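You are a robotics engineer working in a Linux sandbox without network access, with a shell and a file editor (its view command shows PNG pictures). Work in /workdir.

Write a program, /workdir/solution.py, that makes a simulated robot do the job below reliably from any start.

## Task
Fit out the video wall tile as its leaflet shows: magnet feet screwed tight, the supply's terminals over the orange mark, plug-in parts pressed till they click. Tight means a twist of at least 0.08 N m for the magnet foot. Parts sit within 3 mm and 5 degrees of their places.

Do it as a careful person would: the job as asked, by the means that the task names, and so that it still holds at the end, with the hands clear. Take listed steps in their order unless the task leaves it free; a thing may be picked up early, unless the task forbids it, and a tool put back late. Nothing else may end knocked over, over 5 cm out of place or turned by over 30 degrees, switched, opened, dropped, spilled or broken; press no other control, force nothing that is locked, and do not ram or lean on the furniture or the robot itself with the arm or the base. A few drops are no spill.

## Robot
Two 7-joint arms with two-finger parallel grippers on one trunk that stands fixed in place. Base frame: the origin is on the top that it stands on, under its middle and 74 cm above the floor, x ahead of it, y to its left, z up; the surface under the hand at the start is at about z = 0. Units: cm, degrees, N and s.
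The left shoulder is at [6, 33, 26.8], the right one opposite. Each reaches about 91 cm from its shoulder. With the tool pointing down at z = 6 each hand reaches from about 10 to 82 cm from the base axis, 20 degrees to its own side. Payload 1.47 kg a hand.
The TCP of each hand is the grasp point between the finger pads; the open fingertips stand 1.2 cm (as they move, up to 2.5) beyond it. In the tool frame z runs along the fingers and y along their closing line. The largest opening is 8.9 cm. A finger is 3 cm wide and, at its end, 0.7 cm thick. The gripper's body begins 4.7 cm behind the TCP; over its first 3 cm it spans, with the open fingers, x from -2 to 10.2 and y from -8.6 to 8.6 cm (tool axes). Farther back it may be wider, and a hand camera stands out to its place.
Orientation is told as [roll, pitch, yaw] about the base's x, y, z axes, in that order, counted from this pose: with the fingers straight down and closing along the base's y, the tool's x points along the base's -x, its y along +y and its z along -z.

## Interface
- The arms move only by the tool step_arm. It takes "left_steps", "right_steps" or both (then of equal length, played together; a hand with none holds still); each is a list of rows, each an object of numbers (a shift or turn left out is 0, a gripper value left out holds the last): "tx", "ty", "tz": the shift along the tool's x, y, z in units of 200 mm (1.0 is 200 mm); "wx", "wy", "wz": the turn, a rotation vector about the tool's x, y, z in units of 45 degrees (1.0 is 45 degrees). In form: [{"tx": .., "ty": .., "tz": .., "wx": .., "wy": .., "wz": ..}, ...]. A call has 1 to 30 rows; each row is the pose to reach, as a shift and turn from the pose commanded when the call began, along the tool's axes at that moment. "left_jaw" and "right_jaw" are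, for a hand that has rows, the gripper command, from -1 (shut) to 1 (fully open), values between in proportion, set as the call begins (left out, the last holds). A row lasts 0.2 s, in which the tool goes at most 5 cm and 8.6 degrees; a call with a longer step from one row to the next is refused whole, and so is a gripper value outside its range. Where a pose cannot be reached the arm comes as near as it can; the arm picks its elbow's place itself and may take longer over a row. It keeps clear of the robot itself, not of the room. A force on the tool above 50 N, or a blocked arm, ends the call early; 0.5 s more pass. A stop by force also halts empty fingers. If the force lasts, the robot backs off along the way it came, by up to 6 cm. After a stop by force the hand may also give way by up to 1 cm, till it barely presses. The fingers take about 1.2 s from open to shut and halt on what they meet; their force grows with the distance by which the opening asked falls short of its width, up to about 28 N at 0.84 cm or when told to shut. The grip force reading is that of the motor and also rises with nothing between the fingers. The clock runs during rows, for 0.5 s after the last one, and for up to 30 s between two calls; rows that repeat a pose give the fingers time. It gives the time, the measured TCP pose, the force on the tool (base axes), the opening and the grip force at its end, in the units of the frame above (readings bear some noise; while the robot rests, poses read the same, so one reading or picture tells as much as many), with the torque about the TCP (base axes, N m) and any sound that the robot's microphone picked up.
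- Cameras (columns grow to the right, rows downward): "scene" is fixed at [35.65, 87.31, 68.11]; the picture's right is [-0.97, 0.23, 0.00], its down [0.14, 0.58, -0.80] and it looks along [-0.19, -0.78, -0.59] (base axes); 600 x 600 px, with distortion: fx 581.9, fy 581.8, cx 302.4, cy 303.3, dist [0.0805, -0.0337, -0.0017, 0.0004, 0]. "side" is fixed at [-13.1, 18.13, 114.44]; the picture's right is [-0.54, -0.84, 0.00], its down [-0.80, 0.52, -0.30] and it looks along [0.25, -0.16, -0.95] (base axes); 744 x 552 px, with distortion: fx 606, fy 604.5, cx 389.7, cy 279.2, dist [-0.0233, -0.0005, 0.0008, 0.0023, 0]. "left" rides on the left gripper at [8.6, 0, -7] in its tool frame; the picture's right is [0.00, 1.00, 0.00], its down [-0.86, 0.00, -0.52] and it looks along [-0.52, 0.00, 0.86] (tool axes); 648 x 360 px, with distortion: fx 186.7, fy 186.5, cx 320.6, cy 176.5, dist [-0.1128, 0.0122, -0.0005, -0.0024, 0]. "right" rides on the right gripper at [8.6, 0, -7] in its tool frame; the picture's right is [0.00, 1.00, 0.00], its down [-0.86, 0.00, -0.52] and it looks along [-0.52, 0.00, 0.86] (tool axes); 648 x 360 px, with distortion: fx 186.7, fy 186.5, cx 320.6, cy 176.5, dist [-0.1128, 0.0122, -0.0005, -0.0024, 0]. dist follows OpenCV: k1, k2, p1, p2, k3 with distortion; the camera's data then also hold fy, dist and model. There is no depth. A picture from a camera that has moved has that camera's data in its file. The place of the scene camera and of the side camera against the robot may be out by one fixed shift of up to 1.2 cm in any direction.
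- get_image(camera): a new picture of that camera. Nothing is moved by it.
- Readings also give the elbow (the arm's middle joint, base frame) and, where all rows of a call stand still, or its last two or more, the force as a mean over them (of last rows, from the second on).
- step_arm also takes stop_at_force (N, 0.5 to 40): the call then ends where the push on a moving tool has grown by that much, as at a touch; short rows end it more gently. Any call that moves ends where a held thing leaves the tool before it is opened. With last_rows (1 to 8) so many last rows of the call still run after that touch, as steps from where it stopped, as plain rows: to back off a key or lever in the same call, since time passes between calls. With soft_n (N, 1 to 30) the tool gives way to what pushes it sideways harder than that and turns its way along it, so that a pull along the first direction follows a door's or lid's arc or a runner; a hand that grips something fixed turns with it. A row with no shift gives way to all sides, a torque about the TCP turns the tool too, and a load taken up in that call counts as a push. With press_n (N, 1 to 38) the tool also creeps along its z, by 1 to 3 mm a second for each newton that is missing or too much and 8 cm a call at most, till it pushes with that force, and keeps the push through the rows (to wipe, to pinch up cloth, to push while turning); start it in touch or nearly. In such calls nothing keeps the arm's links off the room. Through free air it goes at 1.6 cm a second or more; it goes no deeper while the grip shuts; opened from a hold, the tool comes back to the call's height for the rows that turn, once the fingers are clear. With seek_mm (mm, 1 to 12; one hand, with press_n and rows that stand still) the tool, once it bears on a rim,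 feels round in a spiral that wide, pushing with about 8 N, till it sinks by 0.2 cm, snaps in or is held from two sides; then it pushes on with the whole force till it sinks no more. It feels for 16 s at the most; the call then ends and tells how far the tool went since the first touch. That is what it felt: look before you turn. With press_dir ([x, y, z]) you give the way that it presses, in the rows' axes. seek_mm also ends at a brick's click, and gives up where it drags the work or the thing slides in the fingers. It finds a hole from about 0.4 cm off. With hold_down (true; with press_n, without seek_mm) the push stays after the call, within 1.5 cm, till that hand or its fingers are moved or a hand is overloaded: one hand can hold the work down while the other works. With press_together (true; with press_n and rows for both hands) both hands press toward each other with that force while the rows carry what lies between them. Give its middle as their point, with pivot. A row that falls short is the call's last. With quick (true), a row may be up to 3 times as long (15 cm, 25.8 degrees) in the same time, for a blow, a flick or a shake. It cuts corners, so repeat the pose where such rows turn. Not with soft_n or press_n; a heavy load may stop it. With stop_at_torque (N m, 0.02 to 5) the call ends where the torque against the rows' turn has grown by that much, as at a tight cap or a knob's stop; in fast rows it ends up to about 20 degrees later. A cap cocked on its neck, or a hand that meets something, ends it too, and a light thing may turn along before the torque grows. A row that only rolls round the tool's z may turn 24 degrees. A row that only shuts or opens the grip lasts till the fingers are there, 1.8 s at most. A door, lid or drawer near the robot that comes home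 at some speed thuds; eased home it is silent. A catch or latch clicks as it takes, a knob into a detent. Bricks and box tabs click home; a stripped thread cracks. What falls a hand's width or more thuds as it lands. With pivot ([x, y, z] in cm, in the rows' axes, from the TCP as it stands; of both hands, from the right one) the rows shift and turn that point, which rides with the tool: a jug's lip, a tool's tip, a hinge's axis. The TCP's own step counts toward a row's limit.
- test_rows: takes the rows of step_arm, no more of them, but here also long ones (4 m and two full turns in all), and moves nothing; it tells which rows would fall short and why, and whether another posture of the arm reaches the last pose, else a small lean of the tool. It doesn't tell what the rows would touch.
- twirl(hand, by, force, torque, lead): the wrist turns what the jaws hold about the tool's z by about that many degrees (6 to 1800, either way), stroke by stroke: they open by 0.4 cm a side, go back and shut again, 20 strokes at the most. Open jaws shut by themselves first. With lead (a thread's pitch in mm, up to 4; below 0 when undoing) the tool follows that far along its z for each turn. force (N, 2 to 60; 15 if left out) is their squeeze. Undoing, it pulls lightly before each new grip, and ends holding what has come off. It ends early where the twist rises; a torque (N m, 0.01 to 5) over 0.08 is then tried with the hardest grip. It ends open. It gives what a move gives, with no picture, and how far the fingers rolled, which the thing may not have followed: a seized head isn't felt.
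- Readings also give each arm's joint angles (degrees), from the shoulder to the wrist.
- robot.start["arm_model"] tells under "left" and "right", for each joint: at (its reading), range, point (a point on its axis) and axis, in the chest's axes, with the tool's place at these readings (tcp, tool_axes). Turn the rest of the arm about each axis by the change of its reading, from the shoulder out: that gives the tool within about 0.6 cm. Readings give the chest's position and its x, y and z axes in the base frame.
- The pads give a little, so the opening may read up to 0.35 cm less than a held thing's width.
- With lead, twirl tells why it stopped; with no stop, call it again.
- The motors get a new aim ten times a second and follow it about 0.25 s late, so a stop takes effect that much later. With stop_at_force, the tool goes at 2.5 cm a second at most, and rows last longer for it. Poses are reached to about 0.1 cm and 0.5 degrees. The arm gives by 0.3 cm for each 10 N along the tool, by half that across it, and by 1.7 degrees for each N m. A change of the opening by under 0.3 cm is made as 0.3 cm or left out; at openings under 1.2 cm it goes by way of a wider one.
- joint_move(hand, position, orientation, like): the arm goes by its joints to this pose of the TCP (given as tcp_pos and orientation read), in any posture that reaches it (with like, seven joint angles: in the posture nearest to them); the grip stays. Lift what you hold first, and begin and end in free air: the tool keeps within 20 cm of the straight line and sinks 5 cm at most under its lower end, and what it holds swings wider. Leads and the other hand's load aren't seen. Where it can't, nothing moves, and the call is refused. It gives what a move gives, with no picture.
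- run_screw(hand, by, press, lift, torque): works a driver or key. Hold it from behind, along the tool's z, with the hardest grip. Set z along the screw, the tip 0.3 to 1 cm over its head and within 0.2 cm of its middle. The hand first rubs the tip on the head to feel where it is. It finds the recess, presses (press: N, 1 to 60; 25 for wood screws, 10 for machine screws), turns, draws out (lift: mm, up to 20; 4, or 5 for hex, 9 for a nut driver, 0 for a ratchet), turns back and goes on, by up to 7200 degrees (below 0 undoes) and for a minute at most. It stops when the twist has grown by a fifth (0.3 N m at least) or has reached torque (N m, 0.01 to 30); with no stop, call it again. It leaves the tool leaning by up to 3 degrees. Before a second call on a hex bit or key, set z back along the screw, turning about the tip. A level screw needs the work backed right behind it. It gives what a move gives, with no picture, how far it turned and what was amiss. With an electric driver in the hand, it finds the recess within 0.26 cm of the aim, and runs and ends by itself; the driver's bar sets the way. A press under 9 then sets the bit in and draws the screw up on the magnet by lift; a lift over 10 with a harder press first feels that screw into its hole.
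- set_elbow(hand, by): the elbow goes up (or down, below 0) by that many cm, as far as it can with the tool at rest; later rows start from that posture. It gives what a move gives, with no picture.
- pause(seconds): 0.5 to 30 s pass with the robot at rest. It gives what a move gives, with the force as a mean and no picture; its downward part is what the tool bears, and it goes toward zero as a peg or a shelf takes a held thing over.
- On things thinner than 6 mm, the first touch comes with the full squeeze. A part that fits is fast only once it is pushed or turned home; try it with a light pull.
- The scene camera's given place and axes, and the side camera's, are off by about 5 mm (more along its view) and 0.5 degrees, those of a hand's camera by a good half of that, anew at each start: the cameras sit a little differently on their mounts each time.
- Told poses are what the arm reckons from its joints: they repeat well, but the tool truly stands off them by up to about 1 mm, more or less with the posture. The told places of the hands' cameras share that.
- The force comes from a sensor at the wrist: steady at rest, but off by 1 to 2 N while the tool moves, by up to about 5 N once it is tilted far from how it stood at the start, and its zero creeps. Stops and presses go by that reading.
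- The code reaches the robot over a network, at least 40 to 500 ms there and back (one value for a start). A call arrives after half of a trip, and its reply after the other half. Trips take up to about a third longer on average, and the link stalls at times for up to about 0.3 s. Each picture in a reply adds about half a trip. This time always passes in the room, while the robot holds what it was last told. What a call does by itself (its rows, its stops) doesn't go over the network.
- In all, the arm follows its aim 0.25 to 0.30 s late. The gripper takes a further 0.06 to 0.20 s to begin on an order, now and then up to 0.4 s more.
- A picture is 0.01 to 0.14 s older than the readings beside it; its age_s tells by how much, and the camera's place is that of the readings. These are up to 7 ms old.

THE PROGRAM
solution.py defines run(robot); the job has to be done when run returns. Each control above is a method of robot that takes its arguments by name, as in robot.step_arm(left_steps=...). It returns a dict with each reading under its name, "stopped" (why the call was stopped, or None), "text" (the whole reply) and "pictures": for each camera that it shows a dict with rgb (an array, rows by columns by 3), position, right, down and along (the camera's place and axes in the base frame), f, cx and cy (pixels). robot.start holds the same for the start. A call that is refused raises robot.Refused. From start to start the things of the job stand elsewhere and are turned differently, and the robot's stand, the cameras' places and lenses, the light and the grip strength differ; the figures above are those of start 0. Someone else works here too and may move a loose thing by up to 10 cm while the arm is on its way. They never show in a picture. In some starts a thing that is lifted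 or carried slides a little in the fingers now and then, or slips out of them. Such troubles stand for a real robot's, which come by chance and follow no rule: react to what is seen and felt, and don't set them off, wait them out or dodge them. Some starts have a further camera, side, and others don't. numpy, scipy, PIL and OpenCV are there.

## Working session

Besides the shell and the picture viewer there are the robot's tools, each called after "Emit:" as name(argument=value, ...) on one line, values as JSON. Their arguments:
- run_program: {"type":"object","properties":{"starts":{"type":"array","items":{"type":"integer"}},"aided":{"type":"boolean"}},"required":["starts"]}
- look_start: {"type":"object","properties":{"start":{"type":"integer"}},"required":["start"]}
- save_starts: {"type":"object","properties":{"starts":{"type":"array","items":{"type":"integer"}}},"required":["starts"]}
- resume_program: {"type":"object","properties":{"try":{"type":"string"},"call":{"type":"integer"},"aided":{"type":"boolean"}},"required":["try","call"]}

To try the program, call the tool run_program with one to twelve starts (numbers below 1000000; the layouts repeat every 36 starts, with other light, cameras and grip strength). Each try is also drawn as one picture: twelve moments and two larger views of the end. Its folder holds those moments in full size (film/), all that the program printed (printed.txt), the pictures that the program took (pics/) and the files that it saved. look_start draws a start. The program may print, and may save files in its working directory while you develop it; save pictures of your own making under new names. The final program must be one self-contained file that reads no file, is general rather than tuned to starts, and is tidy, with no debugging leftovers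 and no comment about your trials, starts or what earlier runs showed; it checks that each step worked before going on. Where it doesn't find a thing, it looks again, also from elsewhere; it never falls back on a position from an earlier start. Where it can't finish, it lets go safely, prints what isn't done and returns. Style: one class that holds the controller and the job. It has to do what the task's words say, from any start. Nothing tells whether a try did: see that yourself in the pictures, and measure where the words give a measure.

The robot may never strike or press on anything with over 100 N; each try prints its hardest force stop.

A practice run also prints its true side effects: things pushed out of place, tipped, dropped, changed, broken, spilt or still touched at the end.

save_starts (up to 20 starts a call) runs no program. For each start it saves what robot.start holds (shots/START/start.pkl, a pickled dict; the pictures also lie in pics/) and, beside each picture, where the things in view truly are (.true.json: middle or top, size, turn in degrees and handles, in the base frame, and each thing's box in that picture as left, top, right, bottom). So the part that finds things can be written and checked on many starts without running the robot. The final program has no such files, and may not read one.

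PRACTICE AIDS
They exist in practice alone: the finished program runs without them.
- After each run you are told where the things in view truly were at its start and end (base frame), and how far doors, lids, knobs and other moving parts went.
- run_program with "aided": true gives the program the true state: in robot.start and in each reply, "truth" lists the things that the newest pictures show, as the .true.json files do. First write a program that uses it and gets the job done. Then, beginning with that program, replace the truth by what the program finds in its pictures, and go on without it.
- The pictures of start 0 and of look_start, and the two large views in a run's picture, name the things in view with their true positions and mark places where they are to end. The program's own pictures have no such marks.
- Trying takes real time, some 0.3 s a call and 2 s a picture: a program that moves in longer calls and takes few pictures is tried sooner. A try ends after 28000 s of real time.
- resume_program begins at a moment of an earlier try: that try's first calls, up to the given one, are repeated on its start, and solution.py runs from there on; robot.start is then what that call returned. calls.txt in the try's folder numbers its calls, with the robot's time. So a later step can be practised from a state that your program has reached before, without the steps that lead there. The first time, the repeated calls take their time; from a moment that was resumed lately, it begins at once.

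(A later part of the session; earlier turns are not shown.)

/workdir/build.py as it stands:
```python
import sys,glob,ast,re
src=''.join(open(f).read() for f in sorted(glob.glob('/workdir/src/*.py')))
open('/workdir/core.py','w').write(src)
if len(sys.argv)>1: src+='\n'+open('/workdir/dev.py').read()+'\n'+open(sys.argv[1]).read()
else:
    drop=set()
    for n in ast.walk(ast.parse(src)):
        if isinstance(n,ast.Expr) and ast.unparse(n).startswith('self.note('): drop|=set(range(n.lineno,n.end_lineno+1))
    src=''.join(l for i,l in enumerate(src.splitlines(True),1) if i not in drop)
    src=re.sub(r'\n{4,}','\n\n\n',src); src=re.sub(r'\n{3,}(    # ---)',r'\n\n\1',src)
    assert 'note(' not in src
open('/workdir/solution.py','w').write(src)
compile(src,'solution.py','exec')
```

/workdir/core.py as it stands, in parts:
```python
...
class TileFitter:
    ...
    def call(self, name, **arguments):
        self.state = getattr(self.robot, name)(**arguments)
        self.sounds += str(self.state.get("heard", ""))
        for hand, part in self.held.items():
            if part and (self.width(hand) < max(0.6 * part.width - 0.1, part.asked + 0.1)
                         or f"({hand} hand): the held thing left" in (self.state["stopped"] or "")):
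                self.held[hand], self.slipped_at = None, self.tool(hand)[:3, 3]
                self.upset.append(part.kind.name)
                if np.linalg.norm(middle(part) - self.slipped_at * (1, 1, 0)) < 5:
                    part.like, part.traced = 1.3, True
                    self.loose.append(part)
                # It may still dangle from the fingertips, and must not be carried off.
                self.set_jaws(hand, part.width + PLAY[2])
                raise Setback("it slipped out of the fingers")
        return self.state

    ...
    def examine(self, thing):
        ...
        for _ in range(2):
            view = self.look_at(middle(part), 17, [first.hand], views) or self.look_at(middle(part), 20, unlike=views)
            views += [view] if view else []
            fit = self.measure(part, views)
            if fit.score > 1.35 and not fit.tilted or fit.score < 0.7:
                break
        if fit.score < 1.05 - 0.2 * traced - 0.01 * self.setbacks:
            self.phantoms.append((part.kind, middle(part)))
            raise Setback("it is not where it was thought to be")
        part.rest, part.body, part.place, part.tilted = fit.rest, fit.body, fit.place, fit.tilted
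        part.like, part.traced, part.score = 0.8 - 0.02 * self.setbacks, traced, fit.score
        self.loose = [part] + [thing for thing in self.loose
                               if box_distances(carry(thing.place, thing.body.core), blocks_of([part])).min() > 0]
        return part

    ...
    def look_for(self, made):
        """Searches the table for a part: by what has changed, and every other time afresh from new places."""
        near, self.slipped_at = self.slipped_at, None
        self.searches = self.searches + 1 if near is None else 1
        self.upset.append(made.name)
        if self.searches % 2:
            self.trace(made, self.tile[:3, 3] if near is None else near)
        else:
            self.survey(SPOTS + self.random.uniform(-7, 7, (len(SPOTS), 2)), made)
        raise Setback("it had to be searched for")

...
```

```bash
cd /workdir; for s in 228 229 230 231 232 233 234 235 236 238 239 240; do echo "== $s"; grep -E "^\[[0-9]+\] [a-z ]+: |no travel|shove |50 N|Traceback" runs/086_start$s/log.txt | cut -c1-90 | sed 's/magnet foot/foot/; s/it had to be searched for/SEARCH/; s/it is not where it was thought to be/NOT THERE/; s/it slipped out of the fingers/SLIP/' | tr '\n' ';'; echo; done
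```

```text
== 228
[389] foot: SLIP;[400] foot: SEARCH;[677] no travel right True [ 78.56  49.08   0.    66.32   0.    64.6  123.54];[677] foot: there is no free way for the arm;[1206] hub board: SLIP;[1221] hub board: SEARCH;[1666] power outlet: SEARCH;[1687] power outlet: NOT THERE;[1707] power outlet: NOT THERE;[1724] power outlet: NOT THERE;[1740] power outlet: NOT THERE;[1768] no travel left False [-60.   -25.33  -0.   115.     0.    90.34  -0.01];[1817] power outlet: SEARCH;
== 229

== 230
[1384] power inlet: SEARCH;[1395] power inlet: NOT THERE;[1409] power inlet: NOT THERE;[1434] power inlet: NOT THERE;[1491] power inlet: SEARCH;[1594] power inlet: SEARCH;
== 231
[2162] carrying handle: SLIP;[2230] carrying handle: SEARCH;[2273] carrying handle: SLIP;[2286] carrying handle: SEARCH;
== 232
[1304] hub cover: it does not meet its socket;[1462] power supply: SLIP;[1593] no travel left True [-61.  -25.4   0.7 115.1   0.4  90.3  -0.5];[1614] power supply: SEARCH;[1797] power inlet: it does not meet its socket;[2352] locating pin: SLIP;[2370] locating pin: SEARCH;[2410] locating pin: SLIP;[2419] locating pin: SEARCH;[2824] carrying handle: SLIP;[2830] carrying handle: SEARCH;
== 233
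[1228] power supply: it is no longer where it was;
== 234
[362] foot: SLIP;[377] foot: SEARCH;[652] foot: NOT THERE;[894] no travel right True [78.58 45.16 -0.   73.15  0.01 61.69 33.45];[894] foot: there is no free way for the arm;
== 235
[1700] side lock: it does not go into its socket;[1788] locating pin: the fingers had no room to take it;[1950] shove right push [-10.   0.   0.] -15.2 [ 0.  0. -1.];[1977] locating pin: the fingers had no room to take it;[1991] locating pin: NOT THERE;[2006] locating pin: NOT THERE;
== 236
[790] foot: the fingers did not get hold of it;[1113] hub board: SLIP;[1199] hub board: SEARCH;[1903] side lock: it does not meet its socket;[2071] side lock: NOT THERE;[2498] no travel left False [-60.   -25.36   0.   115.02   0.01  90.32   0.02];
== 238
[753] foot: SLIP;[805] foot: SEARCH;[1146] receiving card: SLIP;[1152] receiving card: SEARCH;[1727] locating pin: SLIP;[1748] locating pin: SEARCH;
== 239
[1898] side lock: it does not go into its socket;
== 240
[2003] no travel right False [  8.91   9.22   0.07 115.06  26.44  93.21 121.37];
```

```bash
cd /workdir; export OMP_NUM_THREADS=1 OPENBLAS_NUM_THREADS=1; python3 build.py; wc -l solution.py; grep -n "note(" solution.py | head; awk 'length>124' solution.py | wc -l; python3 -c "import ast;t=ast.parse(open('solution.py').read());print([ (type(n).__name__, getattr(n,'name','')) for n in t.body if isinstance(n,(ast.ClassDef,ast.FunctionDef))])"; grep -n -i -E "truth|open\(|debug|trial|start [0-9]|imwrite|pickle" solution.py | head; diff solution.py solution_safe2.py | head -100
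```

```text
2164 solution.py
0
[('FunctionDef', 'rot'), ('FunctionDef', 'unit'), ('FunctionDef', 'pose'), ('FunctionDef', 'flat'), ('FunctionDef', 'axes'), ('FunctionDef', 'inv'), ('FunctionDef', 'carry'), ('FunctionDef', 'twist'), ('FunctionDef', 'gap'), ('FunctionDef', 'heading'), ('FunctionDef', 'orientation'), ('FunctionDef', 'tip_depth'), ('FunctionDef', 'finger_spheres'), ('FunctionDef', 'block'), ('FunctionDef', 'box_distances'), ('FunctionDef', 'shortest'), ('FunctionDef', 'sphere_gaps'), ('FunctionDef', 'tone'), ('FunctionDef', 'is_table'), ('FunctionDef', 'prisms'), ('FunctionDef', 'slab'), ('FunctionDef', 'drum'), ('FunctionDef', 'mirrored'), ('FunctionDef', 'both'), ('FunctionDef', 'shape'), ('FunctionDef', 'around'), ('FunctionDef', 'cast'), ('FunctionDef', 'gripper_shape'), ('FunctionDef', 'top_view'), ('FunctionDef', 'project'), ('FunctionDef', 'sample'), ('FunctionDef', 'visible'), ('FunctionDef', 'find_edges'), ('FunctionDef', 'align'), ('FunctionDef', 'backdrop'), ('FunctionDef', 'scan'), ('FunctionDef', 'since'), ('FunctionDef', 'search'), ('FunctionDef', 'middle'), ('FunctionDef', 'blocks_of'), ('FunctionDef', 'likeness'), ('FunctionDef', 'resting'), ('FunctionDef', 'grasps'), ('FunctionDef', 'awkward'), ('FunctionDef', 'prods'), ('FunctionDef', 'kind'), ('FunctionDef', 'along_length'), ('FunctionDef', 'from_above'), ('FunctionDef', 'from_below'), ('FunctionDef', 'plug'), ('ClassDef', 'Setback'), ('ClassDef', 'TileFitter'), ('FunctionDef', 'run')]
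1402:        trials = [tried(rest, place @ inv(part.rest.pose) @ flat(0, 0, 0, yaw) @ rest.pose,
1406:        best = max(trials, key=lambda trial: trial.score)
1407:        trials += [tried(best.rest, best.place @ pose(shift * X), (0.4, 0.4, 0.1, 0, 0, 5))
1409:        trials.sort(key=lambda trial: -trial.score)
1412:        for level in trials[:1 if trials[0].score > 1.45 else 3]:
1414:            for lean in leans[:1 if trials[0].score > 1.45 else None]:
1417:                trial = tried(level.rest, pose(-sight * sunk / sight[2]) @ place, freedom, True)
1418:                trials += [trial] if gap(trial.place, level.place)[1] > 4 else []
1419:        if len(part.kind.turns) > 2 and part.kind.name in self.upset and max(trial.score for trial in trials) < 1.15:
1422:            trials += [tried(rest, place, freedom, True, body)
559,561d558
< # Turns that point the axis of a round part every way.
< TUMBLES = [rot("z", yaw) @ rot("x", angle) for angle in range(0, 181, 30)
<            for yaw in np.linspace(0, 360, 1 + int(9 * np.sin(np.radians(angle))), endpoint=False)]
609,610d605
< SHADED_FOOT = shape(drum("silver", 0.2, 0, 0.7), drum("silver", 0.98, 0.7, 0.71), drum("dark", 0.98, 0.71, 2.28),
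<                     drum("silver", 0.98, 2.28, 2.29), drum("dark", 0.68, 2.29, 2.3))
1331,1335c1326,1328
<         rivals = [old for old in self.loose if old is not thing]
<         finds = [part] + [find for find in finds if box_distances(middle(find), blocks_of([part])) > 0.3
<                           and not any(old.kind is not find.kind and old.like > find.like
<                                       and box_distances(middle(old), blocks_of([find])) < 0.7 for old in rivals)]
<         self.loose = finds[1:] + [old for old in rivals if box_distances(middle(old), blocks_of(finds)) > 0.7]
---
>         finds = [part] + [find for find in finds if box_distances(middle(find), blocks_of([part])) > 0.3]
>         self.loose = [find for find in finds if find is not part] + [
>             old for old in self.loose if old is not thing and box_distances(middle(old), blocks_of(finds)) > 0.7]
1346c1339
<         part.rest, part.body, part.place, part.tilted = fit.rest, fit.body, fit.place, fit.tilted
---
>         part.rest, part.body, part.place, part.tilted = fit.rest, fit.rest.body, fit.place, fit.tilted
1359,1372d1351
<     def tumbles(self, part, sight, solid):
<         """Poses of a round part, turned every way and let down along a line of sight till something bears it.
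< 
<         Each comes with the rest that is most like it.
<         """
<         body, centre = part.body, middle(part)
<         line = centre + np.outer(np.arange(6, 0, -0.15) - centre[2], sight / sight[2])
<         solid = [item for item in solid if box_distances(centre, [item]) < 6]
<         for turn in TUMBLES:
<             points = line[:, None] + (body.points[::2] - body.middle) @ turn.T
<             free = np.minimum(box_distances(points, solid), points[..., 2]).min(1) > -0.2
<             yield (min(self.rests_of(part.kind), key=lambda rest: abs(rest.pose[2, 2] - turn[2, 2])),
<                    pose(line[max(free.argmin() - 1, 0)] - turn @ body.middle, turn))
< 
1378,1380c1357,1358
<         def tried(rest, place, freedom, tilted=False, body=None):
<             body = body or rest.body
<             place, support = align(body, place, views, freedom, place[:3, :3] if tilted else np.eye(3),
---
>         def tried(rest, place, freedom, tilted=False):
>             place, support = align(rest.body, place, views, freedom, place[:3, :3] if tilted else np.eye(3),
1384c1362
<                 place, support = align(body, pose(-sight * drop / sight[2]) @ place, views,
---
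>                 place, support = align(rest.body, pose(-sight * drop / sight[2]) @ place, views,
1386,1387c1364,1365
<             looks = np.mean([likeness(view, body, place, known) for view in views])
<             points = carry(place, body.points)
---
>             looks = np.mean([likeness(view, rest.body, place, known) for view in views])
>             points = carry(place, rest.body.points)
1390c1368
<             core = carry(place, body.core)
---
>             core = carry(place, rest.body.core)
1394c1372
<             return Record(rest=rest, body=body, place=place, tilted=tilted,
---
>             return Record(rest=rest, place=place, tilted=tilted,
1419,1423d1396
<         if len(part.kind.turns) > 2 and part.kind.name in self.upset and max(trial.score for trial in trials) < 1.15:
<             # The look of a foot's shiny side depends on what it mirrors.
<             bodies = (LYING_FOOT, SHADED_FOOT) if part.kind.joint == "screwed" else (part.body,)
<             trials += [tried(rest, place, freedom, True, body)
<                        for rest, place in self.tumbles(part, sight, solid) for body in bodies]
```

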